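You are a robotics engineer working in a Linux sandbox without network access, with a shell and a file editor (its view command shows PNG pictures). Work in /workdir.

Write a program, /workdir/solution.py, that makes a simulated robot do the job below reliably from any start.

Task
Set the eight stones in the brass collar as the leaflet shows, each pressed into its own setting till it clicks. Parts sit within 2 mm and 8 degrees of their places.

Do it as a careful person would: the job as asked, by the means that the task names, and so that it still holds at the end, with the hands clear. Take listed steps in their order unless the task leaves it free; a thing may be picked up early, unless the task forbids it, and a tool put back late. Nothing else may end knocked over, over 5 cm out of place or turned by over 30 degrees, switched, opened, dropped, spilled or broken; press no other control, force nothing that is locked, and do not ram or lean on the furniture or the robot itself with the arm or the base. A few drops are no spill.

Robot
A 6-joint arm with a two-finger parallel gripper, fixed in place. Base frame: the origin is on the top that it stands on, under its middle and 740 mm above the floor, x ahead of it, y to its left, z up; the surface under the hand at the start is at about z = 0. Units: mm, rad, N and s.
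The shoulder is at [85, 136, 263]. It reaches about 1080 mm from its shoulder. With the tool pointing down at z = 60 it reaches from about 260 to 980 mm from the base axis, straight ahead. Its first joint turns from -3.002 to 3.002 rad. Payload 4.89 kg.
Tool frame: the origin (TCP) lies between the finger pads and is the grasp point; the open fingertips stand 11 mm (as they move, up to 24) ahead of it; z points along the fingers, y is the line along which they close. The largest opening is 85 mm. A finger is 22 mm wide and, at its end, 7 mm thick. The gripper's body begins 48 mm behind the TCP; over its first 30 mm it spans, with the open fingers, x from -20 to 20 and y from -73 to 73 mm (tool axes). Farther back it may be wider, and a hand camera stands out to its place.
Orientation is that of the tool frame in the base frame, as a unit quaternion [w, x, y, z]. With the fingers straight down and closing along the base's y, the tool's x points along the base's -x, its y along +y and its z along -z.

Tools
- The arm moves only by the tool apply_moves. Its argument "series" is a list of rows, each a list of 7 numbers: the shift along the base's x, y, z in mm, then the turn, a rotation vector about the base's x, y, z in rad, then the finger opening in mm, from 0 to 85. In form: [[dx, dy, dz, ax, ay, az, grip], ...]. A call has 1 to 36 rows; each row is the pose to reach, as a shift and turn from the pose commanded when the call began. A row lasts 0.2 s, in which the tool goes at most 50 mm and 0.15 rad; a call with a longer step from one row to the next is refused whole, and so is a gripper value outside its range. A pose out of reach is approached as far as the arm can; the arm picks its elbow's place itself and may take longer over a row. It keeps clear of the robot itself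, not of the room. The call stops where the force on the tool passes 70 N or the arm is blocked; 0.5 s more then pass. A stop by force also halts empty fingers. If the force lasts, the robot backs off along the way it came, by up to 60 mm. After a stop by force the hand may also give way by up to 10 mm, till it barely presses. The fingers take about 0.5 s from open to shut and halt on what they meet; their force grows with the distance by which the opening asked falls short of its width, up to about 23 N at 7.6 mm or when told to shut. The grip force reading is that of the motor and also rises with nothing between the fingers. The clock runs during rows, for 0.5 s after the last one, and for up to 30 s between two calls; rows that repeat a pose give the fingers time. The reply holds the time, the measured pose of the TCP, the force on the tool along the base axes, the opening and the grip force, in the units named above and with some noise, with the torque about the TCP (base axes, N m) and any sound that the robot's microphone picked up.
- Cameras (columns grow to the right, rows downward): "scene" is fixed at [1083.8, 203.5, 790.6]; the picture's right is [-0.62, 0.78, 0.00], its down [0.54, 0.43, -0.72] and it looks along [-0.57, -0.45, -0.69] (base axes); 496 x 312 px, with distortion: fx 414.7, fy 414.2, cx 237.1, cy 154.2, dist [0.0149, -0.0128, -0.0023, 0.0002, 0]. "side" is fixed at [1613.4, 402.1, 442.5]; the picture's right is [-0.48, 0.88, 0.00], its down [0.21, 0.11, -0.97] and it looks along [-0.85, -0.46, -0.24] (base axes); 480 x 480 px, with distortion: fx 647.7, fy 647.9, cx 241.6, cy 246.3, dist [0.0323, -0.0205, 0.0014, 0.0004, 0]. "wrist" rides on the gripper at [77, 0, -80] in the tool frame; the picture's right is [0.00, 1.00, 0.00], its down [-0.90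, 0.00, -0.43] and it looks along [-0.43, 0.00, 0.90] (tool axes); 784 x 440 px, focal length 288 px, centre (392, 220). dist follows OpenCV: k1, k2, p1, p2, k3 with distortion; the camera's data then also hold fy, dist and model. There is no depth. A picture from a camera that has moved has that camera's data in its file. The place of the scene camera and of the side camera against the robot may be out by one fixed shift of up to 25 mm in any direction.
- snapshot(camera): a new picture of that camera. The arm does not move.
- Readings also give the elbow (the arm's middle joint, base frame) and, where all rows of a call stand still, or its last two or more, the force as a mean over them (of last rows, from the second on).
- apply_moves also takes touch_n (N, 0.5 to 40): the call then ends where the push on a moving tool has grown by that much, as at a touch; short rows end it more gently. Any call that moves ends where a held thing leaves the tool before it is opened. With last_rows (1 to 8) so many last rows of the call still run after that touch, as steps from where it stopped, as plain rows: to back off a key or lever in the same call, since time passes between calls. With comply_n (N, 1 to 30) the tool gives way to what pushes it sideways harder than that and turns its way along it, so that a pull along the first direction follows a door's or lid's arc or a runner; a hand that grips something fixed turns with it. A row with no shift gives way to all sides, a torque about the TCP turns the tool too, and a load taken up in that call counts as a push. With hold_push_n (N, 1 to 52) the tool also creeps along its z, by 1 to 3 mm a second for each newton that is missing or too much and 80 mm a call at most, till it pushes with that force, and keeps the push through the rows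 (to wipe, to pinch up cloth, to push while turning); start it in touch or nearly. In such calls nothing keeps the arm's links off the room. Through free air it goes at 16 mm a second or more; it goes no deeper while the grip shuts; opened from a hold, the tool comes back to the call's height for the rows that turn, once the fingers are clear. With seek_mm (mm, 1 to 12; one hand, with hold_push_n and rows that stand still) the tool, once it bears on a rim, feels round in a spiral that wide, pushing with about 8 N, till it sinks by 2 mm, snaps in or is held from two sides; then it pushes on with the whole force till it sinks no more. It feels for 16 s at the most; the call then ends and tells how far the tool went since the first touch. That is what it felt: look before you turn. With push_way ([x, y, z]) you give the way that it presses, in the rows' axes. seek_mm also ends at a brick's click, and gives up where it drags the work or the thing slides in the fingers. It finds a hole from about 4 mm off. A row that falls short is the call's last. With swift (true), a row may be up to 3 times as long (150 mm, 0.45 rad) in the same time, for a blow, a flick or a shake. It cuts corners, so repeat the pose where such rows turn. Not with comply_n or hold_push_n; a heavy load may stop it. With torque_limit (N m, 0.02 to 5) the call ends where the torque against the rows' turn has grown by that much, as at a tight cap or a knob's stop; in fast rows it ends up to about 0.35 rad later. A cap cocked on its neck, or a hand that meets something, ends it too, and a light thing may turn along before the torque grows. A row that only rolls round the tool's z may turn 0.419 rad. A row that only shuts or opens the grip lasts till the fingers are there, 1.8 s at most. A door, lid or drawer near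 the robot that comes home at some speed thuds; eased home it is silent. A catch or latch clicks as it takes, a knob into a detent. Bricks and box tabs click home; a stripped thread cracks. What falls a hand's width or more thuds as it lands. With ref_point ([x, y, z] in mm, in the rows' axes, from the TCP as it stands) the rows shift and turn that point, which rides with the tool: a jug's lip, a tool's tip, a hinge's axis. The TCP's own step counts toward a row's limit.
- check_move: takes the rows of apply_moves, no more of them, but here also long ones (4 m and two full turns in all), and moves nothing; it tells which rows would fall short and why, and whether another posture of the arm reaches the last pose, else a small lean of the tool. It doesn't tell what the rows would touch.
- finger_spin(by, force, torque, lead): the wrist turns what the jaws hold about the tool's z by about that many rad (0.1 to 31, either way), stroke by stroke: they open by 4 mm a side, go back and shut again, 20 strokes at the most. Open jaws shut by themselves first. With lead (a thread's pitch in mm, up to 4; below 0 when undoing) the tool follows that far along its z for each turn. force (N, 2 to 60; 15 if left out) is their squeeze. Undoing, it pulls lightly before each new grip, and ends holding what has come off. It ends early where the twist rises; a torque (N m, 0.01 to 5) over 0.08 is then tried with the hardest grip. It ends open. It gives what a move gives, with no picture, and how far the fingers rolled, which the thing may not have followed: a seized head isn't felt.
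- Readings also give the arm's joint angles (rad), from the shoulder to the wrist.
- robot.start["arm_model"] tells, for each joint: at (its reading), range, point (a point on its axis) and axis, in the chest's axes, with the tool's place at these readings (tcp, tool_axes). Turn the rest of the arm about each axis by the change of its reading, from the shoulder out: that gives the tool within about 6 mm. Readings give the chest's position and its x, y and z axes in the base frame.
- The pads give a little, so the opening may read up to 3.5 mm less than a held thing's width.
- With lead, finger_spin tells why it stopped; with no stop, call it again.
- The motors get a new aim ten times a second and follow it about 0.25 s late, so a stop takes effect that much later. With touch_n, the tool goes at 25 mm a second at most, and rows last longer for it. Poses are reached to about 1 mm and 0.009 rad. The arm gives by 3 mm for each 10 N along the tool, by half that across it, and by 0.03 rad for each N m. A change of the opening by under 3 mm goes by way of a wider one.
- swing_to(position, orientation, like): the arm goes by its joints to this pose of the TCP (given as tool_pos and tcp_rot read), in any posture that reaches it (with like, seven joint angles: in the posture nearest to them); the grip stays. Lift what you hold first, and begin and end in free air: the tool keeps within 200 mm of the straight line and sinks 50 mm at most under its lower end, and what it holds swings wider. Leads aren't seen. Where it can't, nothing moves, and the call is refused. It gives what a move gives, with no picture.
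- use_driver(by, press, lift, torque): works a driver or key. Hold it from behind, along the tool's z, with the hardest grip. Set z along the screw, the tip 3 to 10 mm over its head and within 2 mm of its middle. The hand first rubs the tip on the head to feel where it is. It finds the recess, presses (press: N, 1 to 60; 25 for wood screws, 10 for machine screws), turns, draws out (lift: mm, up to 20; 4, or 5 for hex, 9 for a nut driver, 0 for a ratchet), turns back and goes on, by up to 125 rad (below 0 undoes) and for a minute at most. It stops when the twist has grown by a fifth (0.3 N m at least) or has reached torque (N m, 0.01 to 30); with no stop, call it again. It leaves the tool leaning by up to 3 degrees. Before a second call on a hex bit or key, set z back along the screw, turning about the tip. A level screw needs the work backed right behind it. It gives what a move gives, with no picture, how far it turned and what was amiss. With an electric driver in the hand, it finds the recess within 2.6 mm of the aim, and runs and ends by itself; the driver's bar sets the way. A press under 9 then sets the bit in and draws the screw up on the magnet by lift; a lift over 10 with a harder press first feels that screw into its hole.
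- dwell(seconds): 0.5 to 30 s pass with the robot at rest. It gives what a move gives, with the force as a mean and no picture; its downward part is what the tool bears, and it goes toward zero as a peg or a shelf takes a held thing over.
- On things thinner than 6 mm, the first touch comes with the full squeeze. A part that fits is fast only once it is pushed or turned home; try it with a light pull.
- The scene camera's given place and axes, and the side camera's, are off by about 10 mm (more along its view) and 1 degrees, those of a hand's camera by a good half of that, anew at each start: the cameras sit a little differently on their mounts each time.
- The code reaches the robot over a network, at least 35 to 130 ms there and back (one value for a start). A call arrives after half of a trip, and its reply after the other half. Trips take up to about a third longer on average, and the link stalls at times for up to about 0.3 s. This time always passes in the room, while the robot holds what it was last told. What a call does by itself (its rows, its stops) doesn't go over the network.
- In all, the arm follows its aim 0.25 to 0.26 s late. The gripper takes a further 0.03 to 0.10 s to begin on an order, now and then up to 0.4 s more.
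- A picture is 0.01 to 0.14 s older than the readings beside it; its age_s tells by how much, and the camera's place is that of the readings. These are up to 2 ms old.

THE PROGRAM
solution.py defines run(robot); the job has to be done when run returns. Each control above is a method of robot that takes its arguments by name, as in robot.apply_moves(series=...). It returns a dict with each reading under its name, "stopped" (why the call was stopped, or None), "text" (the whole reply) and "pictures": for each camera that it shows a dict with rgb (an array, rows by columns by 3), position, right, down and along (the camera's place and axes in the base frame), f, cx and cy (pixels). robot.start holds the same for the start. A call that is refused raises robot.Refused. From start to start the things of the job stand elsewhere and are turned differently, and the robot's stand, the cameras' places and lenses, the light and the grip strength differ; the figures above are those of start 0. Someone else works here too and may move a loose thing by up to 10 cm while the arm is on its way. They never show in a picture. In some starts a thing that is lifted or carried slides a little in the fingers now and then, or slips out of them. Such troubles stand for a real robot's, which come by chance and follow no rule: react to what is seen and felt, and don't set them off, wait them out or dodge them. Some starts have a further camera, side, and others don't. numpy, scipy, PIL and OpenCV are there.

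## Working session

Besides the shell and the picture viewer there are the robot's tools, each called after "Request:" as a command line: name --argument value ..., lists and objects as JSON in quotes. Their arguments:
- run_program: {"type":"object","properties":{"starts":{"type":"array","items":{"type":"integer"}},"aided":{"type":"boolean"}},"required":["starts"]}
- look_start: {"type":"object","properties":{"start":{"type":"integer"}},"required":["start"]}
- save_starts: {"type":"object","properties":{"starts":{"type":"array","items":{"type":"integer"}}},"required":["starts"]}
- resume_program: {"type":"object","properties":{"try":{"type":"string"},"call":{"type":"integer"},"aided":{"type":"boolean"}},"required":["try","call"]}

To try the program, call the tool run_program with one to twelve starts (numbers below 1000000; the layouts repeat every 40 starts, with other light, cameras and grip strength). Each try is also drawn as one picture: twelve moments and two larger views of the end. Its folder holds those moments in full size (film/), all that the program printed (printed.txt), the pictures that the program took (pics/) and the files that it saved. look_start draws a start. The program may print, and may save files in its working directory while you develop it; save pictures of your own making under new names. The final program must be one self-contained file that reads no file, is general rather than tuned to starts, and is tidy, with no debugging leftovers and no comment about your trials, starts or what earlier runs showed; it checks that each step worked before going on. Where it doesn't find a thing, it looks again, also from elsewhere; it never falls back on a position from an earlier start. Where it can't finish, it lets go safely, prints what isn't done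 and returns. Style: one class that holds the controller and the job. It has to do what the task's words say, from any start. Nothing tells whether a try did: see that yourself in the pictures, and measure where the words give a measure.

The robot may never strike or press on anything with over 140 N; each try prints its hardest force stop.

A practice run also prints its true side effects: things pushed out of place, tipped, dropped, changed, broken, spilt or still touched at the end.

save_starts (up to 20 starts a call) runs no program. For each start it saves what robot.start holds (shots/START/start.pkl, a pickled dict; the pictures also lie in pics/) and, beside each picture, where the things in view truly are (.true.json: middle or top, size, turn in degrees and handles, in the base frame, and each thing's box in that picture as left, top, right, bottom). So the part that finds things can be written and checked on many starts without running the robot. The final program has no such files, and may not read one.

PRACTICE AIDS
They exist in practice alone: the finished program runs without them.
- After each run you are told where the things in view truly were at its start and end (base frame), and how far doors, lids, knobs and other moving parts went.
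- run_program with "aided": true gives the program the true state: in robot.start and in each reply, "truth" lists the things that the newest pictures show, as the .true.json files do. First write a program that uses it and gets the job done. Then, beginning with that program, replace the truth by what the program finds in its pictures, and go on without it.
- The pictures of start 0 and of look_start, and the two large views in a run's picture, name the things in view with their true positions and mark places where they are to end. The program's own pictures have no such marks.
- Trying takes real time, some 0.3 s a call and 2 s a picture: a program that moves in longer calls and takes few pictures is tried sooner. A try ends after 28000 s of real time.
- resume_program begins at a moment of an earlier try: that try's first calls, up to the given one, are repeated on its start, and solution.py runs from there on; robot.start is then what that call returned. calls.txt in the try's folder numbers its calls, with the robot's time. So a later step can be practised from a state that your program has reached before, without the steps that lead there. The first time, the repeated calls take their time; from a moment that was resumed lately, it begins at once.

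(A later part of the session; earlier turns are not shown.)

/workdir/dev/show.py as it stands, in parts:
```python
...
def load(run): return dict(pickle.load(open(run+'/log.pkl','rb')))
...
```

```bash
cd /workdir; ls; ls dev runs; cat dev/base.py; cat dev/v0.py
```

```text
dev
pics
runs
shots
solution.py
start0
dev:
ba0.pkl
ba0.py
ba1.py
base.py
cal.pkl
geo.py
m0.png
m1.png
m2.png
m3.png
mont.py
o.png
o1.png
outline.py
p_back.png
p_front.png
p_neck.png
p_side.png
r1.py
r2.py
r3.py
r4.py
show.py
st1.py
stats.py
v0.py

runs:
002_start1
004_start0
005_start0
006_start10
007_start10
008_start0
import numpy as np, pickle, time
from scipy.spatial.transform import Rotation as Rot
def quatR(q): return Rot.from_quat([q[1],q[2],q[3],q[0]]).as_matrix()
def Rquat(R):
    q=Rot.from_matrix(R).as_quat(); return [q[3],q[0],q[1],q[2]]
R0=np.diag([-1.,1,-1])
def Rz(a): return Rot.from_rotvec([0,0,a]).as_matrix()
def Ry(a): return Rot.from_rotvec([0,a,0]).as_matrix()
def Rx(a): return Rot.from_rotvec([a,0,0]).as_matrix()
class Arm:
    def __init__(s,robot):
        s.r=robot; s.last=robot.start
        s.p=np.array(s.last['tool_pos'],float); s.R=quatR(s.last['tcp_rot']); s.g=85; s.log=[]
    def go(s,p,R=None,g=None,step=45,hold=1,**kw):
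        R=s.R if R is None else R; g=s.g if g is None else g
        d=np.array(p,float)-s.p; rv=Rot.from_matrix(R@s.R.T).as_rotvec()
        n=max(1,int(np.ceil(max(np.linalg.norm(d)/step,np.linalg.norm(rv)/0.14))))
        rows=[[*(d*i/n),*(rv*i/n),g] for i in range(1,n+1)]
        rows+=[rows[-1]]*hold
        rows=[[float(v) for v in r] for r in rows]
        s.last=s.r.apply_moves(series=rows,**kw)
        s.p=np.array(p,float); s.R=R; s.g=g
        if s.last['stopped']:
            s.p=np.array(s.last['tool_pos'],float)
        return s.last
    def snap(s,tag,cam='wrist'):
        r=s.r.snapshot(camera=cam); s.log.append((tag,r)); return r
    def save(s,name='log.pkl'):
        pickle.dump(s.log,open(name,'wb'))
import numpy as np, cv2
from types import SimpleNamespace
from scipy import ndimage
from scipy.spatial.transform import Rotation

def rot(vector): return Rotation.from_rotvec(vector).as_matrix()
def rot_z(a): 
    c,s=np.cos(a),np.sin(a); return np.array([[c,-s,0],[s,c,0],[0,0,1.]])
def unit(v): return v/np.maximum(np.linalg.norm(v,axis=-1,keepdims=True),1e-9)
def mirrored(half):
    half=np.array(half,float); return np.vstack([half,(half*[-1,1])[::-1]])
def resample(line,step):
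    line=np.asarray(line,float)
    d=np.r_[0,np.cumsum(np.linalg.norm(np.diff(line,axis=0),axis=1))]
    s=np.arange(step/2,d[-1],step)
    at=lambda s: np.stack([np.interp(s,d,c) for c in line.T],1)
    return at(s),unit(at(s+0.3*step)-at(s-0.3*step))
def ellipse(a,b,n=48):
    t=np.arange(n)*2*np.pi/n; return np.c_[a*np.cos(t),b*np.sin(t)]
def robust_fit(residual,x,prior,scale=0.4,rounds=6):
    """prior: (mean, sigma)"""
    x=np.array(x,float); mean,sigma=map(np.asarray,prior)
    for _ in range(rounds):
        r=residual(x)
        h=np.minimum(sigma,1.0)*1e-3
        J=np.stack([(residual(x+h[i]*np.eye(len(x))[i])-r)/h[i] for i in range(len(x))],1)
        s=max(scale,1.5*np.median(np.abs(r))) if len(r) else scale
        w=1/(1+(r/s)**2)/ (2*s)**2
        H=J.T@(J*w[:,None])+np.diag(1/sigma**2)
        x-=np.linalg.solve(H,J.T@(w*r)+(x-mean)/sigma**2)
    return x,residual(x),H
PITCH=np.radians(25.5)
CAM_R=np.array([[0,1,0],[-np.cos(PITCH),0,-np.sin(PITCH)],[-np.sin(PITCH),0,np.cos(PITCH)]]).T
CAM_P=np.array([77.,0,-80])
def make_view(pic,opening=85):
    u,_,vt=np.linalg.svd(np.array([pic['right'],pic['down'],pic['along']],float).T)
    R=u@vt; p=np.array(pic['position'],float); Rt=R@CAM_R.T
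    return SimpleNamespace(rgb=pic['rgb'].astype(np.float32),p=p,R=R,f=pic['f'],c=np.array([pic['cx'],pic['cy']]),opening=opening,tool_R=Rt,tool_p=p-Rt@CAM_P)
def cam(v,m): return v.p+v.R@m[:3],v.R@rot(m[3:6])
def project(v,P,m):
    p,R=cam(v,m); q=(P-p)@R
    return q[...,:2]/np.maximum(q[...,2:],1.0)*v.f*(1+(m[6] if len(m)>6 else 0))+v.c
def back(v,uv,z,m):
    p,R=cam(v,m); uv=np.asarray(uv,float)
    d=np.concatenate([(uv-v.c)/v.f,np.ones(uv.shape[:-1]+(1,))],-1)@R.T
    return p+d*((z-p[2])/d[...,2])[...,None]
def tip(w): return -33+np.sqrt(57.5**2-(w/2-5.5)**2)
def finger_parts(w):
    t=tip(w); h=w/2; parts=[]
    for s in (1,-1):
        for secs in ([(11,h,h+7,t),(11,h,h+7,t-38)],[(8,h+6,h+9,t-12),(14,h,h+24,t-40)],[(20,h-3,h+34,t-40),(20,0,78,-55),(38,0,70,-80)]):
            parts.append(np.array([[x,s*y,z] for a,y0,y1,z in secs for x in (a,-a) for y in (y0,y1)]))
    return parts
def hand_mask(v,m,grow=3):
    mask=np.zeros(v.rgb.shape[:2],np.uint8)
    for part in finger_parts(v.opening):
        uv=project(v,v.tool_p+part@v.tool_R.T,m)
        cv2.fillConvexPoly(mask,cv2.convexHull(np.round(uv).astype(np.int32)),1)
    return cv2.dilate(mask,np.ones((2*grow+1,2*grow+1),np.uint8))
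def sample(img,uv):
    uv=uv.astype(np.float32); return cv2.remap(img,uv[...,0],uv[...,1],cv2.INTER_CUBIC,borderMode=cv2.BORDER_REPLICATE)
def peaks(score,s):
    k=score[:,1:-1].argmax(1)+1; i=np.arange(len(k)); a,b,c=score[i,k-1],score[i,k],score[i,k+1]
    return s[k]+np.clip(0.5*(a-c)/np.minimum(a-2*b+c,-1e-9),-1,1)*(s[1]-s[0]),b
def find_edges(v,uv,n,cue,reach):
    s=np.arange(-reach-2,reach+2.01,0.25)
    q=uv[:,None]+n[:,None]*s[:,None]
    fall=-ndimage.gaussian_filter1d(sample(cue,q),3,axis=1,order=1)*4
    rough,strength=peaks(np.where(np.abs(s)<=reach,fall,0),s)
    g=np.linalg.norm(ndimage.gaussian_filter1d(sample(v.rgb,q).clip(0)**1.8,2,axis=1,order=1),axis=2)
    fine,_=peaks(g*np.exp(-0.5*((s-rough[:,None])/2.0)**2)*(np.abs(s-rough[:,None])<2),s)
    return uv+n*fine[:,None],strength*(np.abs(rough)<reach-0.2)
def free(mask,uv):
    h,w=mask.shape; k=np.round(uv).astype(int)
    return (k[:,0]>2)&(k[:,0]<w-3)&(k[:,1]>2)&(k[:,1]<h-3)&(mask[k[:,1].clip(0,h-1),k[:,0].clip(0,w-1)]==0)
HALF=[(0,108.8),(3.4,108.2),(6.3,106.6),(8.8,104.3),(13.0,98.5),(15.9,90.4),(16.4,84.8),(15.1,78.9),(12.4,74.8),(10.1,72.8),(9.3,70.7),(10.2,68.6),(13.2,66.2),(17.3,60.5),(20.1,52.4),(20.5,49.5),(21.5,47.9),(23,47.3),(24.6,47.7),(27.3,50.3),(30.1,51.2),(44.6,51.2),(47.5,50.1),(54.5,40.5),(56.4,34.3),(55.9,29.2),(57.5,27.6),(59.1,27.5),(64.5,28.6),(67.8,27.8),(75.7,22.2),(81.2,14.8),(82.7,10.5),(81.9,6.9),(76.4,-1.5),(77.3,-3.8),(82.1,-5.9),(86.1,-9),(89.4,-15.1),(89.7,-21.5),(86.8,-27.7),(82.4,-31.4)]
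def collar_model(half,neck=(-43,63)):
    P,T=resample(half,1.5); N=np.c_[-T[:,1],T[:,0]]
    a=np.arange(0.012,1.3,0.024); n=np.c_[np.sin(a),np.cos(a)]
    P=np.vstack([P,n*neck[1]+[0,neck[0]]]); N=np.vstack([N,-n])
    return np.vstack([P,P*[-1,1]]),np.vstack([N,N*[-1,1]])
def place(P,pose):
    P=np.c_[P,np.zeros(len(P))] if P.shape[1]==2 else P
    return P@rot_z(pose[3]).T+pose[:3]
def collar_edges(v,P,N,pose,m,reach,mask):
    uv=project(v,place(P,pose),m); t=unit(project(v,place(P+0.1*np.c_[-N[:,1],N[:,0]],pose),m)-uv); n=np.c_[-t[:,1],t[:,0]]
    n*=np.sign(((project(v,place(P+0.1*N,pose),m)-uv)*n).sum(1))[:,None]
    e,s=find_edges(v,uv,n,np.log(v.rgb[...,0]+v.rgb[...,1]+30),reach)
    ok=free(mask,uv)&(s>0.08)
    return ok,e,n
def finger_parts(w):
    t=tip(w); h=w/2; parts=[]
    for s in (1,-1):
        for secs in ([(11,h,h+7,t),(11,h,h+7,t-38)],[(8,h+6,h+10,t-9),(14,h,h+14,t-38)],[(14,h-1,h+34,t-39),(20,min(h,8),78,-62),(38,0,70,-85)]):
            parts.append(np.array([[x,s*y,z] for a,y0,y1,z in secs for x in (a,-a) for y in (y0,y1)]))
    return parts
def hull_points(v,V,m,step=1.5):
    uv=project(v,V,m); k=cv2.convexHull(uv.astype(np.float32),returnPoints=False)[:,0]; k=np.r_[k,k[0]]
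    d=np.r_[0,np.cumsum(np.linalg.norm(np.diff(uv[k],axis=0),axis=1))]
    s=np.arange(0,d[-1],step); i=np.clip(np.searchsorted(d,s,'right')-1,0,len(k)-2); a=((s-d[i])/np.maximum(d[i+1]-d[i],1e-9))[:,None]
    t=unit(uv[k[i+1]]-uv[k[i]]); n=np.c_[t[:,1],-t[:,0]]
    q=uv[k[i]]*(1-a)+uv[k[i+1]]*a
    if ((q-q.mean(0))*n).sum()<0: n=-n
    return k[i],k[i+1],a,q,n
def cue(kind,rgb):
    r,g,b=np.moveaxis(np.log(rgb+8),-1,0)
    return {'coral':r-g,'amber':2*(r-g),'lapis':b-r,'jade':2*g-r-b*0.5-0.5*r,'turquoise':g-r}[kind]
def solid(O,rings): return np.vstack([np.c_[O*s,np.full(len(O),z)] for s,z in rings])
DOME=[(1,0),(1,8.4)]+[(np.cos(t),8.4+4.3*np.sin(t)) for t in np.radians([20,40,55,70,82])]
CROWN=[(1,0),(1,8),(0.6,12.4)]
hexa=np.array([[np.cos(a),np.sin(a)] for a in np.arange(6)*np.pi/3])/np.cos(np.pi/6)
def sq(a,c): return np.array([[a,a-c],[a-c,a],[c-a,a],[-a,a-c],[-a,c-a],[c-a,-a],[a-c,-a],[a,c-a]])@rot_z(np.pi/4)[:2,:2].T
def drop(a,b,k):
    t=np.arange(48)*2*np.pi/48; return np.c_[a*np.cos(t)*(1-k*np.sin(t)),b*np.sin(t)]
SOL={'coral':solid(hexa*11.8,CROWN),'lapis':solid(sq(9.77,1.75),CROWN),'jade':solid(ellipse(8.82,8.82),DOME),'turquoise':solid(ellipse(14.8,19.83),DOME),'amber':solid(drop(10.42,13.8,.31),DOME)}
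def fit_stone(kind,views,m,pose,sig=(5,5,0.01,1),reaches=(6,3,2)):
    x0=x=np.array(pose,float); U=[(v,hand_mask(v,m,2),cue(kind,v.rgb)) for v in views]
    for reach in reaches:
        M=[]
        for v,mask,c in U:
            i,j,a,q,n=hull_points(v,place(SOL[kind],x),m); e,s=find_edges(v,q,n,c,reach); ok=free(mask,q)&(s>0.05)
            M.append((SOL[kind][i[ok]]*(1-a[ok])+SOL[kind][j[ok]]*a[ok],e[ok],n[ok]))
        f=lambda x:np.concatenate([((project(v,place(P,x),m)-e)*n).sum(1) for (v,_,_),(P,e,n) in zip(U,M)])
        x,r,H=robust_fit(f,x,(x0,np.array(sig,float)),scale=0.3)
    return x,len(r),np.median(abs(r))
```

```bash
cd /workdir; diff <(cat dev/base.py dev/v0.py) solution.py; cat dev/show.py dev/stats.py; cat runs/008_start0/printed.txt | head -100
```

```text
154a155,194
> np.set_printoptions(suppress=True,linewidth=200,precision=2)
> def run(robot):
>     a=Arm(robot); m=np.array([2.22,.67,-2.0,.0027,-.0018,-.0026])
>     def look(tag):
>         r=a.snap(tag); r['opening']=a.last['opening']; v=make_view(r['pictures']['wrist'],a.last['opening']); return v
>     def rep(tag,r=None):
>         r=r or a.last
>         print(tag,'t',r['t'],'err',np.array(r['tool_pos'])-a.p,'pos',r['tool_pos'],'F',r['force'],r.get('mean force'),'T',r['torque'],'op',r['opening'],r['grip_force'],r['stopped'],{k:v for k,v in r.items() if k not in KEYS})
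>     KEYS=set(a.go([520,-100,150]).keys())
>     P=np.array([540,-100,60.])
>     for d in [(0,0,0),(0,0,20),(0,0,5),(5,0,0),(-5,0,0),(0,5,0),(0,-5,0),(0,0,3),(2,0,0),(30,0,0),(0,30,0),(-30,-30,30)]:
>         a.go(P+d,hold=0); a.go(P,hold=0); rep(f'from {d}')
>         r=robot.dwell(seconds=1.0); rep('   dwell',r)
>     for g in (0,30):
>         a.go([540,-100,35],g=g,hold=3)
>         a.go([540,-100,18],step=1,touch_n=4,hold=0); rep(f'touch {g}'); print(a.last['text'])
>         rep('dwell',robot.dwell(seconds=0.6))
>         a.go([540,-100,40])
>     # jade
>     R=Rz(np.radians(0))@R0
>     a.go([595,-191,70],R,g=34); v=look('j0')
>     x,n,e=fit_stone('jade',[v],m,[595,-191,0.6,0]); print(x,n,e)
>     a.go([x[0],x[1],45]); a.go([x[0],x[1],tip(18)+5.3],step=10); rep('down'); v=look('j1'); print(fit_stone('jade',[v],m,x), v.tool_p)
>     a.go(a.p,g=0,hold=3); rep('shut'); v=look('j2'); x2,n,e=fit_stone('jade',[v],m,x); print(x2,n,e,v.tool_p)
>     held=v.tool_R.T@(x2[:3]-v.tool_p); print('held',held)
>     a.go(a.p+[0,0,40]); rep('lift')
>     R=Rz(np.radians(100))@R0
>     goal=np.array([450+75.3,-302-18.8,16.5])
>     a.go(goal-R@held+[0,0,25],R); a.go(goal-R@held+[0,0,8]); rep('hover')
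>     for i in range(3):
>         v=look('h%d'%i); s=v.tool_p+v.tool_R@held; x3,n,e=fit_stone('jade',[v],m,np.r_[s,0]); print('pred',s,'seen',x3,n,e,'off',x3[:2]-goal[:2])
>         d=np.r_[goal[:2]-x3[:2],0]
>         if np.linalg.norm(d)<0.25 or i==2: break
>         q=a.p+d; a.go(q+[0,0,4],hold=0); a.go(q,hold=0); rep('corr')
>     for i in range(14):
>         a.go(a.p-[0,0,1.2],hold=1); rep('press')
>         if a.last['force'][2]>35 or a.last['stopped']: break
>     print(a.last['text']); look('p')
>     a.go(a.p,g=24,hold=2); rep('open'); a.go(a.p+[0,0,40]); rep('up'); a.go(a.p,g=85,hold=3); v=look('after'); print(fit_stone('jade',[v],m,np.r_[goal,0]))
>     a.save()
import pickle,sys,cv2,numpy as np
def load(run): return dict(pickle.load(open(run+'/log.pkl','rb')))
def img(r,cam=None):
    p=r['pictures']; k=cam or list(p)[0]; return p[k]['rgb'][:,:,::-1].copy()
if __name__=='__main__':
    L=load(sys.argv[1]); ims=[img(L[t]) for t in sys.argv[2:]]
    if len(ims)%2: ims.append(np.zeros_like(ims[0]))
    cv2.imwrite('dev/o.png',np.vstack([np.hstack(ims[i:i+2]) for i in range(0,len(ims),2)]))
import json,glob,numpy as np,pickle,cv2
def things(s):
    T=[]
    for f in glob.glob(f'../shots/{s}/pics/*.true.json'):
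        for t in json.load(open(f))['things']:
            if not any(u['name']==t['name'] and u['centre']==t['centre'] for u in T): T.append(t)
    return T
if __name__=='__main__':
  sz={}
  img=np.full((900,1300,3),255,np.uint8)
  def px(p): return tuple(int(v) for v in (650+p[0],400-p[1]))
  for s in range(40):
    T=things(s)
    for t in T: sz[t['name']]=t['size'],t['foot_top_z']
    c=[t for t in T if 'collar' in t['name']]
    st=[t for t in T if t['name'].endswith('stone')]
    r=min(np.hypot(t['centre'][0]-60,t['centre'][1]) for t in st); r2=max(np.hypot(t['centre'][0]-60,t['centre'][1]) for t in st)
    if not c: print(s,'no collar',round(r),round(r2)); continue
    c=c[0]; a=np.radians(c['yaw']-180); R=np.array([[np.cos(a),-np.sin(a)],[np.sin(a),np.cos(a)]])
    loc=lambda p:(np.array(p[:2])-c['centre'][:2])@R
    o=''
    for t in T:
        p=loc(t['centre']); y=(t['yaw']-c['yaw']+180)%360-180
        if t['name'].endswith('stone'): cv2.circle(img,px(p),12,(0,0,255))
        elif t['name']=='leaflet' or 'tray' in t['name'] or 'collar' in t['name'] or 1:
            cv2.polylines(img,[cv2.boxPoints((px(p),t['size'][:2],-y)).astype(int)],True,(255,0,0) if t['name']=='leaflet' else (150,150,150))
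            if t['name']=='leaflet': o+=f' leaf {p.round()} {y}'
    cv2.circle(img,px(loc([0,0])),5,(0,150,0),-1)
    print(s,c['yaw'],'base',loc([0,0]).round(),round(r),round(r2),o)
  print(sz); cv2.imwrite('o.png',img)
from (0, 0, 0) t 3.7 err [ 0.9 -0.2 -0.1] pos [540.9, -100.2, 59.9] F [0.9, -0.2, -0.8] [0.02, -0.06, 0.02] T [0.01, 0.02, 0.01] op 85.2 0.0 None {'mean force': [0.02, -0.06, 0.02]}
   dwell t 5.3 err [ 0.9 -0.2 -0.2] pos [540.9, -100.2, 59.8] F [-0.8, -0.7, 0.0] [-0.01, 0.02, 0.03] T [-0.02, -0.01, 0.0] op 85.2 0.0 None {'mean force': [-0.01, 0.02, 0.03]}
from (0, 0, 20) t 6.9 err [ 1.   0.6 -1.1] pos [541.0, -99.4, 58.9] F [0.2, 0.1, 0.3] None T [0.02, -0.07, 0.0] op 85.2 0.0 None {}
   dwell t 8.4 err [ 1.   0.5 -0.9] pos [541.0, -99.5, 59.1] F [0.5, -0.2, -0.2] [0.26, -0.01, 0.02] T [-0.01, 0.03, -0.02] op 85.2 0.0 None {'mean force': [0.26, -0.01, 0.02]}
from (0, 0, 5) t 10.0 err [ 0.2  0.  -0.9] pos [540.2, -100.0, 59.1] F [-0.6, 0.1, 0.2] None T [0.01, 0.01, -0.02] op 85.2 0.1 None {}
   dwell t 11.6 err [ 0.2  0.  -0.9] pos [540.2, -100.0, 59.1] F [0.6, -0.4, 0.3] [-0.12, 0.09, 0.08] T [-0.05, 0.01, 0.0] op 85.2 0.0 None {'mean force': [-0.12, 0.09, 0.08]}
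from (5, 0, 0) t 13.2 err [ 0.6  0.  -0.6] pos [540.6, -100.0, 59.4] F [-1.1, 0.6, 0.5] None T [0.01, -0.02, 0.02] op 85.2 0.0 None {}
   dwell t 14.7 err [ 0.7  0.1 -0.7] pos [540.7, -99.9, 59.3] F [0.5, 0.9, 0.7] [0.16, 0.15, 0.05] T [0.02, 0.03, 0.02] op 85.2 0.0 None {'mean force': [0.16, 0.15, 0.05]}
from (-5, 0, 0) t 16.3 err [-0.2  0.5 -0.7] pos [539.8, -99.5, 59.3] F [-0.5, -0.1, 0.5] None T [0.0, -0.04, 0.02] op 85.2 0.0 None {}
   dwell t 17.9 err [-0.1  0.4 -0.7] pos [539.9, -99.6, 59.3] F [-0.1, -0.3, -0.2] [0.05, 0.02, -0.01] T [0.01, 0.0, 0.0] op 85.2 0.1 None {'mean force': [0.05, 0.02, -0.01]}
from (0, 5, 0) t 19.4 err [-1.1 -0.3 -0.9] pos [538.9, -100.3, 59.1] F [0.5, -0.5, 0.4] None T [-0.01, 0.03, 0.02] op 85.2 0.2 None {}
   dwell t 21.1 err [-1.1 -0.2 -0.9] pos [538.9, -100.2, 59.1] F [-0.3, 0.2, -0.6] [0.19, -0.18, 0.15] T [0.0, 0.02, -0.02] op 85.2 0.1 None {'mean force': [0.19, -0.18, 0.15]}
from (0, -5, 0) t 22.7 err [-0.1  0.6  0.7] pos [539.9, -99.4, 60.7] F [-0.6, 0.4, -0.4] None T [0.05, 0.02, 0.02] op 85.2 0.1 None {}
   dwell t 24.3 err [-0.1  0.6  0.7] pos [539.9, -99.4, 60.7] F [0.1, -0.3, -0.2] [0.21, -0.11, -0.09] T [-0.01, -0.03, 0.04] op 85.2 0.1 None {'mean force': [0.21, -0.11, -0.09]}
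from (0, 0, 3) t 25.8 err [0.2 1.  0.4] pos [540.2, -99.0, 60.4] F [-0.3, 0.0, 0.8] None T [0.01, 0.0, 0.02] op 85.2 0.0 None {}
   dwell t 27.4 err [0.2 1.  0.4] pos [540.2, -99.0, 60.4] F [0.2, 0.2, -0.1] [-0.06, -0.35, 0.07] T [0.0, 0.02, 0.01] op 85.2 0.0 None {'mean force': [-0.06, -0.35, 0.07]}
from (2, 0, 0) t 29.0 err [0.2 0.2 0.5] pos [540.2, -99.8, 60.5] F [0.1, 0.5, 0.0] None T [-0.02, -0.02, -0.01] op 85.2 0.0 None {}
   dwell t 30.5 err [0.2 0.3 0.5] pos [540.2, -99.7, 60.5] F [-0.6, 0.2, -0.3] [-0.01, -0.13, -0.1] T [0.04, -0.01, -0.01] op 85.2 0.0 None {'mean force': [-0.01, -0.13, -0.1]}
from (30, 0, 0) t 32.1 err [-0.6 -0.9  0.9] pos [539.4, -100.9, 60.9] F [0.4, 0.1, -0.2] None T [-0.01, -0.03, -0.05] op 85.2 0.1 None {}
   dwell t 33.6 err [-0.8 -0.7  0.8] pos [539.2, -100.7, 60.8] F [-0.5, -0.2, 0.3] [-0.08, -0.08, 0.13] T [0.01, -0.01, -0.01] op 85.2 0.0 None {'mean force': [-0.08, -0.08, 0.13]}
from (0, 30, 0) t 35.2 err [-0.3  0.7 -0.1] pos [539.7, -99.3, 59.9] F [-0.7, -0.5, 0.7] None T [0.02, -0.02, 0.04] op 85.2 0.0 None {}
   dwell t 36.8 err [-0.2  1.  -0.1] pos [539.8, -99.0, 59.9] F [0.6, -0.5, 0.4] [0.03, -0.12, -0.11] T [-0.05, 0.01, -0.03] op 85.2 0.0 None {'mean force': [0.03, -0.12, -0.11]}
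from (-30, -30, 30) t 38.7 err [-1.6 -0.4 -2.7] pos [538.4, -100.4, 57.3] F [-0.7, -0.8, 0.7] None T [-0.03, -0.01, 0.01] op 85.2 0.1 None {}
   dwell t 40.3 err [-1.9 -0.5 -2.6] pos [538.1, -100.5, 57.4] F [0.4, -0.2, 0.7] [0.23, 0.0, -0.08] T [0.0, -0.04, -0.03] op 85.2 0.1 None {'mean force': [0.23, 0.0, -0.08]}
touch 0 t 45.0 err [0. 0. 0.] pos [540.0, -100.0, 23.8] F [1.0, 0.1, 0.4] None T [0.02, -0.01, 0.04] op 0.0 17.4 stopped in row 13: the force on the tool changed by as much as was asked; the commanded pose now lies on the row's line, as far along as the tool got {'stopped in row 13': "the force on the tool changed by as much as was asked; the commanded pose now lies on the row's line, as far along as the tool got"}
t: 45.0
tool_pos: [540.0, -100.0, 23.8]
tcp_rot: [-0.002, 0.0, 1.0, 0.001]
force: [1.0, 0.1, 0.4]
torque: [0.02, -0.01, 0.04]
opening: 0.0
grip_force: 17.4
joint angles: [-0.482, 0.541, 0.0, 2.197, 2.735, 1.571, -0.482]
elbow: [255.0, -94.5, 627.2]
joints allow a turn about the tool's z of: [3.491, -2.443]
chest position: [-0.1, -0.1, 263.1]
chest axes: [[1.0, 0.0, 0.0], [0.0, 1.0, 0.0], [0.0, 0.0, 1.0]]
stopped in row 13: the force on the tool changed by as much as was asked; the commanded pose now lies on the row's line, as far along as the tool got
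dwell t 46.1 err [0. 0. 0.] pos [540.0, -100.0, 23.8] F [0.2, 0.4, 0.2] [-0.16, -0.04, 0.14] T [-0.02, -0.01, 0.01] op 0.0 17.8 None {'mean force': [-0.16, -0.04, 0.14]}
touch 30 t 51.9 err [0. 0. 0.] pos [540.3, -99.3, 23.4] F [-1.1, 0.5, -0.1] None T [-0.01, -0.01, -0.01] op 30.2 0.0 stopped in row 14: the force on the tool changed by as much as was asked; the commanded pose now lies on the row's line, as far along as the tool got {'stopped in row 14': "the force on the tool changed by as much as was asked; the commanded pose now lies on the row's line, as far along as the tool got"}
t: 51.9
tool_pos: [540.3, -99.3, 23.4]
tcp_rot: [-0.001, 0.0, 1.0, 0.0]
force: [-1.1, 0.5, -0.1]
torque: [-0.01, -0.01, -0.01]
opening: 30.2
grip_force: 0.0
joint angles: [-0.48, 0.543, 0.0, 2.199, 2.74, 1.571, -0.48]
elbow: [258.1, -95.3, 628.4]
joints allow a turn about the tool's z of: [3.491, -2.443]
chest position: [-0.1, -0.1, 263.1]
chest axes: [[1.0, 0.0, 0.0], [0.0, 1.0, 0.0], [0.0, 0.0, 1.0]]
stopped in row 14: the force on the tool changed by as much as was asked; the commanded pose now lies on the row's line, as far along as the tool got
dwell t 53.0 err [0. 0. 0.] pos [540.3, -99.3, 23.4] F [-0.5, -0.1, -0.2] [-0.15, 0.12, 0.36] T [0.01, -0.01, 0.02] op 30.2 0.0 None {'mean force': [-0.15, 0.12, 0.36]}
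numpy/_core/fromnumeric.py:3860: RuntimeWarning: Mean of empty slice.
  return _methods._mean(a, axis=axis, dtype=dtype,
numpy/_core/_methods.py:144: RuntimeWarning: invalid value encountered in scalar divide
  ret = ret.dtype.type(ret / rcount)
[ 595.  -191.     0.6    0. ] 0 nan
down t 57.7 err [ 1.3   0.7  -0.19] pos [596.3, -190.3, 29.5] F [-0.1, -0.6, -0.6] None T [0.01, -0.02, 0.01] op 34.3 0.0 None {}
(array([ 595. , -191. ,    0.6,    0. ]), 0, np.float64(nan)) [ 596.44 -189.7    29.45]
shut t 59.4 err [ 1.3   0.7  -0.19] pos [596.3, -190.3, 29.5] F [0.8, 0.0, -0.2] [0.03, -0.09, 0.05] T [0.01, -0.01, 0.03] op 0.0 18.8 None {'mean force': [0.03, -0.09, 0.05]}
[ 595.  -191.     0.6    0. ] 0 nan [ 596.44 -189.7    29.35]
held [ 1.39 -1.3  28.75]
lift t 60.5 err [ 1.3  -0.7  -1.99] pos [596.3, -191.7, 67.7] F [0.4, 0.2, -0.4] None T [-0.01, 0.04, 0.01] op 0.0 18.5 None {}
hover t 64.8 err [-1.98  1.26 -0.65] pos [521.8, -318.4, 52.6] F [0.3, 0.7, -0.7] None T [0.0, -0.04, -0.02] op 0.0 18.2 None {}
pred [ 523.48 -319.04   24.08] seen [ 523.48 -319.04   24.08    0.  ] 0 nan off [-1.82  1.76]
corr t 66.5 err [-0.9  -0.37 -0.25] pos [524.7, -321.8, 53.0] F [0.5, 0.0, -0.1] None T [0.01, 0.0, 0.03] op 0.0 18.6 None {}
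pred [ 526.18 -322.33   24.48] seen [ 528.69 -323.59   24.48    0.22] 15 0.5419788150429048 off [ 3.39 -2.79]
corr t 68.1 err [-1.61 -0.06 -0.25] pos [520.6, -318.7, 53.0] F [0.3, -0.5, 0.4] None T [0.0, 0.03, 0.01] op 0.0 18.7 None {}
pred [ 521.72 -319.16   24.26] seen [ 522.89 -319.84   24.26   -0.01] 3 0.050190625472499806 off [-2.41  0.96]
press t 69.2 err [-0.81 -0.86 -0.15] pos [521.4, -319.5, 51.9] F [-1.1, 0.2, -0.4] None T [-0.02, 0.0, 0.0] op 0.0 18.2 None {}
press t 70.2 err [-0.81 -0.86 -0.05] pos [521.4, -319.5, 50.8] F [0.0, -0.3, 0.8] None T [0.02, 0.01, -0.03] op 0.0 18.6 None {}
press t 71.2 err [-1.01 -0.76  0.35] pos [521.2, -319.4, 50.0] F [0.7, 0.2, 0.9] None T [0.0, 0.01, -0.02] op 0.0 18.6 None {}
press t 72.2 err [-0.71 -0.46  0.65] pos [521.5, -319.1, 49.1] F [-0.3, 0.7, -0.2] None T [0.01, -0.01, -0.02] op 0.0 18.3 None {}
press t 73.1 err [-0.11 -1.46  0.25] pos [522.1, -320.1, 47.5] F [-0.8, 0.2, -0.2] None T [0.0, 0.0, 0.03] op 0.0 18.5 None {}
press t 74.1 err [ 0.79 -0.96 -0.15] pos [523.0, -319.6, 45.9] F [-1.0, 0.8, -0.9] None T [-0.02, -0.02, 0.03] op 0.0 18.6 None {}
press t 75.1 err [ 0.09 -1.56 -0.65] pos [522.3, -320.2, 44.2] F [0.3, 0.5, -0.5] None T [-0.01, 0.01, 0.02] op 0.0 17.9 None {}
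press t 76.1 err [-0.31 -1.06  0.55] pos [521.9, -319.7, 44.2] F [0.7, -0.8, 3.0] None T [-0.02, -0.03, 0.01] op 0.0 12.7 None {}
press t 77.0 err [-0.31 -1.06  1.65] pos [521.9, -319.7, 44.1] F [0.2, 0.2, 4.6] None T [0.06, 0.01, -0.01] op 0.0 12.9 None {}
press t 78.0 err [-0.31 -1.06  2.85] pos [521.9, -319.7, 44.1] F [-1.4, 1.7, 8.5] None T [0.03, 0.01, 0.0] op 0.0 13.2 None {}
press t 79.0 err [-0.31 -1.06  4.05] pos [521.9, -319.7, 44.1] F [-0.8, 1.7, 11.2] None T [0.04, 0.06, 0.01] op 0.0 12.8 None {}
press t 80.0 err [-0.21 -1.06  5.25] pos [522.0, -319.7, 44.1] F [-5.8, 1.3, 16.2] None T [0.05, 0.18, 0.03] op 0.0 12.8 None {}
press t 81.0 err [ 0.59 -1.96  6.35] pos [522.8, -320.6, 44.0] F [-3.0, 3.3, 18.2] None T [0.13, 0.09, 0.02] op 0.0 13.0 None {}
press t 82.0 err [ 0.49 -1.96  7.55] pos [522.7, -320.6, 44.0] F [-1.4, 2.3, 20.1] None T [0.09, 0.12, 0.05] op 0.0 13.1 None {}
t: 82.0
tool_pos: [522.7, -320.6, 44.0]
tcp_rot: [0.001, 0.766, -0.643, -0.001]
force: [-1.4, 2.3, 20.1]
torque: [0.09, 0.12, 0.05]
opening: 0.0
grip_force: 13.1
joint angles: [-0.845, 0.588, 0.0, 1.983, 2.571, 1.574, -2.59]
elbow: [220.0, -172.1, 615.8]
joints allow a turn about the tool's z of: [5.585, -0.349]
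chest position: [-0.2, -0.1, 263.1]
chest axes: [[1.0, 0.0, 0.0004], [0.0, 1.0, -0.0002], [-0.0004, 0.0002, 1.0]]
open t 84.4 err [ 0.49 -1.86  7.75] pos [522.7, -320.5, 44.2] F [-0.4, 0.3, 0.2] [-0.25, 0.26, 0.67] T [0.01, -0.01, 0.01] op 24.3 0.0 None {'mean force': [-0.25, 0.26, 0.67]}
up t 85.4 err [-1.31 -2.66 -0.95] pos [520.9, -321.3, 75.5] F [-0.3, 0.3, -0.9] None T [0.01, -0.03, 0.0] op 24.3 0.0 None {}
(array([ 526.  , -323.95,   16.5 ,   -0.42]), 51, np.float64(0.32470792643328))
```

View /workdir/start0/pics/000_wrist.png

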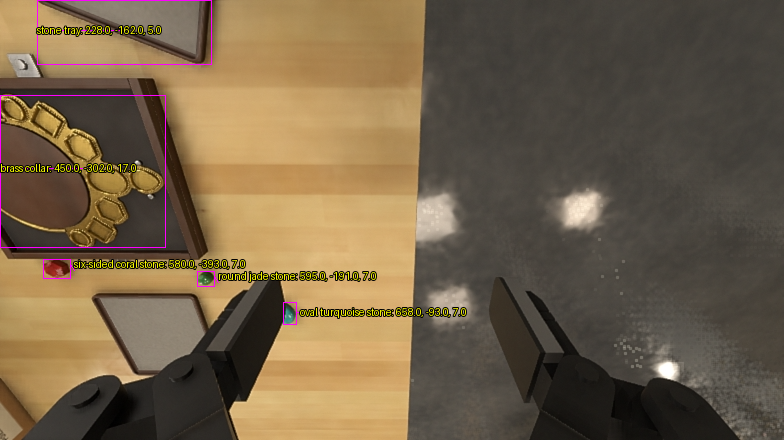

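View /workdir/start0/pics/000_scene.png

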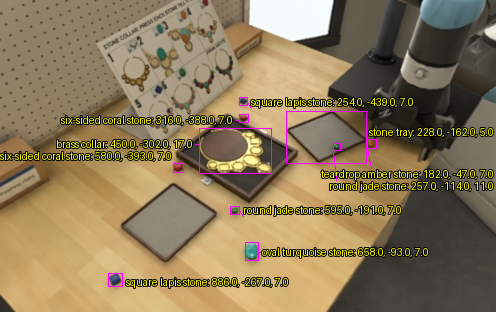

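```bash
cd /workdir; ls runs/008_start0 runs/008_start0/pics; python -c "
import pickle,json
d=pickle.load(open('shots/0/start.pkl','rb'))
for k,v in d.items():
    if k!='pictures': print(k,v)
print(open('shots/0/pics/000_wrist.true.json').read()[:3000])
"; ls shots/0/pics; cat dev/ba1.py
```

```text
runs/008_start0:
calls.txt
film
film.png
log.pkl
pics
printed.txt
solution.py

runs/008_start0/pics:
000_scene.json
000_scene.png
000_side.json
000_side.png
000_wrist.json
000_wrist.png
055_wrist.json
055_wrist.png
059_wrist.json
059_wrist.png
061_wrist.json
061_wrist.png
066_wrist.json
066_wrist.png
069_wrist.json
069_wrist.png
072_wrist.json
072_wrist.png
090_wrist.json
090_wrist.png
095_wrist.json
095_wrist.png
stopped None
text t: 0.0
tool_pos: [427.3, 67.5, 250.1]
tcp_rot: [0.0, 0.0, 1.0, 0.0]
force: [-0.3, -0.6, -0.5]
torque: [0.01, -0.01, 0.0]
opening: 85.2
grip_force: 0.0
joint angles: [-0.185, -0.23, 0.0, 2.292, 2.061, 1.571, -0.185]
elbow: [-33.5, 25.6, 677.3]
chest position: [-0.1, -0.1, 263.1]
chest axes: [[1.0, 0.0, 0.0], [0.0, 1.0, 0.0], [0.0, 0.0, 1.0]]
t 0.0
tool_pos [427.3, 67.5, 250.1]
tcp_rot [0.0, 0.0, 1.0, 0.0]
force [-0.3, -0.6, -0.5]
torque [0.01, -0.01, 0.0]
opening 85.2
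grip_force 0.0
joint angles [-0.185, -0.23, 0.0, 2.292, 2.061, 1.571, -0.185]
elbow [-33.5, 25.6, 677.3]
chest position [-0.1, -0.1, 263.1]
chest axes [[1.0, 0.0, 0.0], [0.0, 1.0, 0.0], [0.0, 0.0, 1.0]]
arm_model {'at': [-0.18553, -0.23091, 0.0, 2.29179, 2.06106, 1.5708, -0.18535], 'range': [[-2.96706, 2.96706], [-1.65806, 1.95477], [0.0, 0.0], [0.03491, 2.86234], [-1.15192, 4.76475], [-2.96706, 2.96706], [-3.05433, 3.05433]], 'point': [[60.0, 0.0, 0.0], [85.5, 135.6, 0.0], [85.5, 135.6, 0.0], [-34.3, 24.8, 413.8], [305.6, -39.0, 229.2], [329.0, 85.8, 229.2], [427.3, 67.4, 129.3]], 'axis': [[0.0, 0.0, 1.0], [0.1845, 0.9828, 0.0], [0.0, 0.0, 0.0], [0.1845, 0.9828, 0.0], [-0.1845, -0.9828, 0.0], [-0.9828, 0.1845, -0.0002], [0.0002, 0.0, -1.0]], 'slides': [False, False, False, False, False, False, False], 'tcp': [427.4, 67.4, -12.8], 'tool_axes': [[-1.0, 0.0002, -0.0002], [0.0002, 1.0, 0.0], [0.0002, 0.0, -1.0]]}
{"time_s": 0.0, "things": [{"name": "oval turquoise stone", "centre": [658.0, -93.0, 7.0], "size": [30.0, 40.0, 13.0], "yaw": -54.0, "tilt": 0, "foot_top_z": [0.0, 13.0], "box": [283, 302, 296, 324]}, {"name": "teardrop amber stone", "centre": [182.0, -47.0, 7.0], "size": [22.0, 28.0, 13.0], "yaw": 96.0, "tilt": 0, "foot_top_z": [0.0, 13.0]}, {"name": "six-sided coral stone", "centre": [316.0, -388.0, 7.0], "size": [28.0, 24.0, 13.0], "yaw": -125.0, "tilt": 0, "foot_top_z": [0.0, 13.0]}, {"name": "six-sided coral stone", "centre": [580.0, -393.0, 7.0], "size": [28.0, 24.0, 13.0], "yaw": 49.0, "tilt": 0, "foot_top_z": [0.0, 13.0], "box": [43, 259, 70, 278]}, {"name": "square lapis stone", "centre": [886.0, -267.0, 7.0], "size": [25.0, 25.0, 13.0], "yaw": 119.0, "tilt": 0, "foot_top_z": [0.0, 13.0]}, {"name": "square lapis stone", "centre": [254.0, -439.0, 7.0], "size":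 [25.0, 25.0, 13.0], "yaw": -51.0, "tilt": 0, "foot_top_z": [0.0, 13.0]}, {"name": "round jade stone", "centre": [595.0, -191.0, 7.0], "size": [18.0, 18.0, 13.0], "yaw": -114.0, "tilt": 0, "foot_top_z": [0.0, 13.0], "box": [197, 271, 214, 286]}, {"name": "round jade stone", "centre": [257.0, -114.0, 11.0], "size": [18.0, 18.0, 13.0], "yaw": -144.0, "tilt": 0, "foot_top_z": [4.0, 17.0]}, {"name": "stone tray", "centre": [228.0, -162.0, 5.0], "size": [170.0, 150.0, 9.0], "yaw": 159.0, "tilt": 0, "foot_top_z": [0.0, 9.0], "box": [37, 0, 211, 64]}, {"name": "brass collar", "centre": [450.0, -302.0, 17.0], "size": [179.0, 217.0, 7.0], "yaw": 180.0, "tilt": 0, "foot_top_z": [13.0, 21.0], "box": [0, 95, 165, 247]}]}
000_scene.json
000_scene.png
000_scene.true.json
000_side.json
000_side.png
000_side.true.json
000_wrist.json
000_wrist.png
000_wrist.true.json
from v0 import *
import pickle
from show import load
from scipy.optimize import least_squares
L=load('../runs/005_start0'); L4=load('../runs/004_start0'); LX=load('../runs/006_start10')
V0=[make_view(L[t]['pictures']['wrist']) for t in ['top0','top1','top2','top3','top4','top5','r0','r90','stand0']]+[make_view(L4[t]['pictures']['wrist']) for t in 'abde']
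V1=[make_view(LX[t]['pictures']['wrist']) for t in ['s','cal0','cal1','cal2','cal3','cal4','amber_f','amber0','amber1','amber2','amber5']]
P,N=collar_model(HALF)
sets=[]
for V,x,reaches in [(V0,np.r_[2.35,.71,-2.39,.003,-.0026,-.0025,0,450,-302,16.4,0],[3,2,2]),(V1,np.r_[0,0,-8,0,0,0,0,458,-249,16.4,-np.pi/4],[25,20,12,8,5,3,2,2])]:
    for reach in reaches:
        M=[collar_edges(v,P,N,x[7:],x[:7],reach,hand_mask(v,x[:7],4)) for v in V]
        f=lambda x:np.concatenate([((project(v,place(P[ok],x[7:]),x[:7])-e[ok])*n[ok]).sum(1) for v,(ok,e,n) in zip(V,M)])
        x,r,H=robust_fit(f,x,(np.r_[np.zeros(7),x[7:9],16.4,x[10]],[10,10,10,.02,.02,.02,.01,50,50,5,1]))
    np.set_printoptions(suppress=True,linewidth=200); print(x.round(4),np.median(abs(r))); print('  sd',np.sqrt(np.diag(np.linalg.inv(H))).round(4))
    k=0
    for ok,e,n in M: print('  ',ok.sum(),np.median(r[k:k+ok.sum()]).round(2),np.median(abs(r[k:k+ok.sum()])).round(2),end=';'); k+=ok.sum()
    print()
    sets.append((V,x,M))
off=np.full((0,len(P)),np.nan)
for V,x,M in sets:
    for v,(ok,e,n) in zip(V,M):
        d=(back(v,e,x[9],x[:7])-place(P,x[7:]))@rot_z(x[10]); off=np.vstack([off,np.where(ok,(d[:,:2]*N).sum(1),np.nan)])
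h=len(P)//2; o=np.nanmedian(np.vstack([off[:,:h],off[:,h:]]),0); print(o.round(2))
Q=(P[:h]+N[:h]*o[:,None]); no=len(resample(HALF,1.5)[0])
A=cv2.approxPolyDP(np.vstack([[0,Q[0,1]],Q[:no]]).astype(np.float32)[:,None],0.1,False)[:,0]; print(len(A),[(round(float(a),1),round(float(b),1)) for a,b in A])
r=least_squares(lambda y:np.hypot(Q[no:,0],Q[no:,1]-y[0])-y[1],[-43,63]); print(r.x,r.fun.std())
pickle.dump([s[1] for s in sets],open('cal.pkl','wb'))
ims=[]
for v,x in [(V0[3],sets[0][1]),(V1[2],sets[1][1]),(make_view(L4['g']['pictures']['wrist'],0),sets[0][1])]:
    im=v.rgb.astype(np.uint8)[:,:,::-1].copy()
    for part in finger_parts(v.opening): cv2.polylines(im,[cv2.convexHull(np.round(project(v,v.tool_p+part@v.tool_R.T,x[:7])).astype(np.int32))],True,(0,255,0))
    ims.append(cv2.resize(im[230:],None,fx=2,fy=2))
cv2.imwrite('o.png',np.vstack(ims))
```

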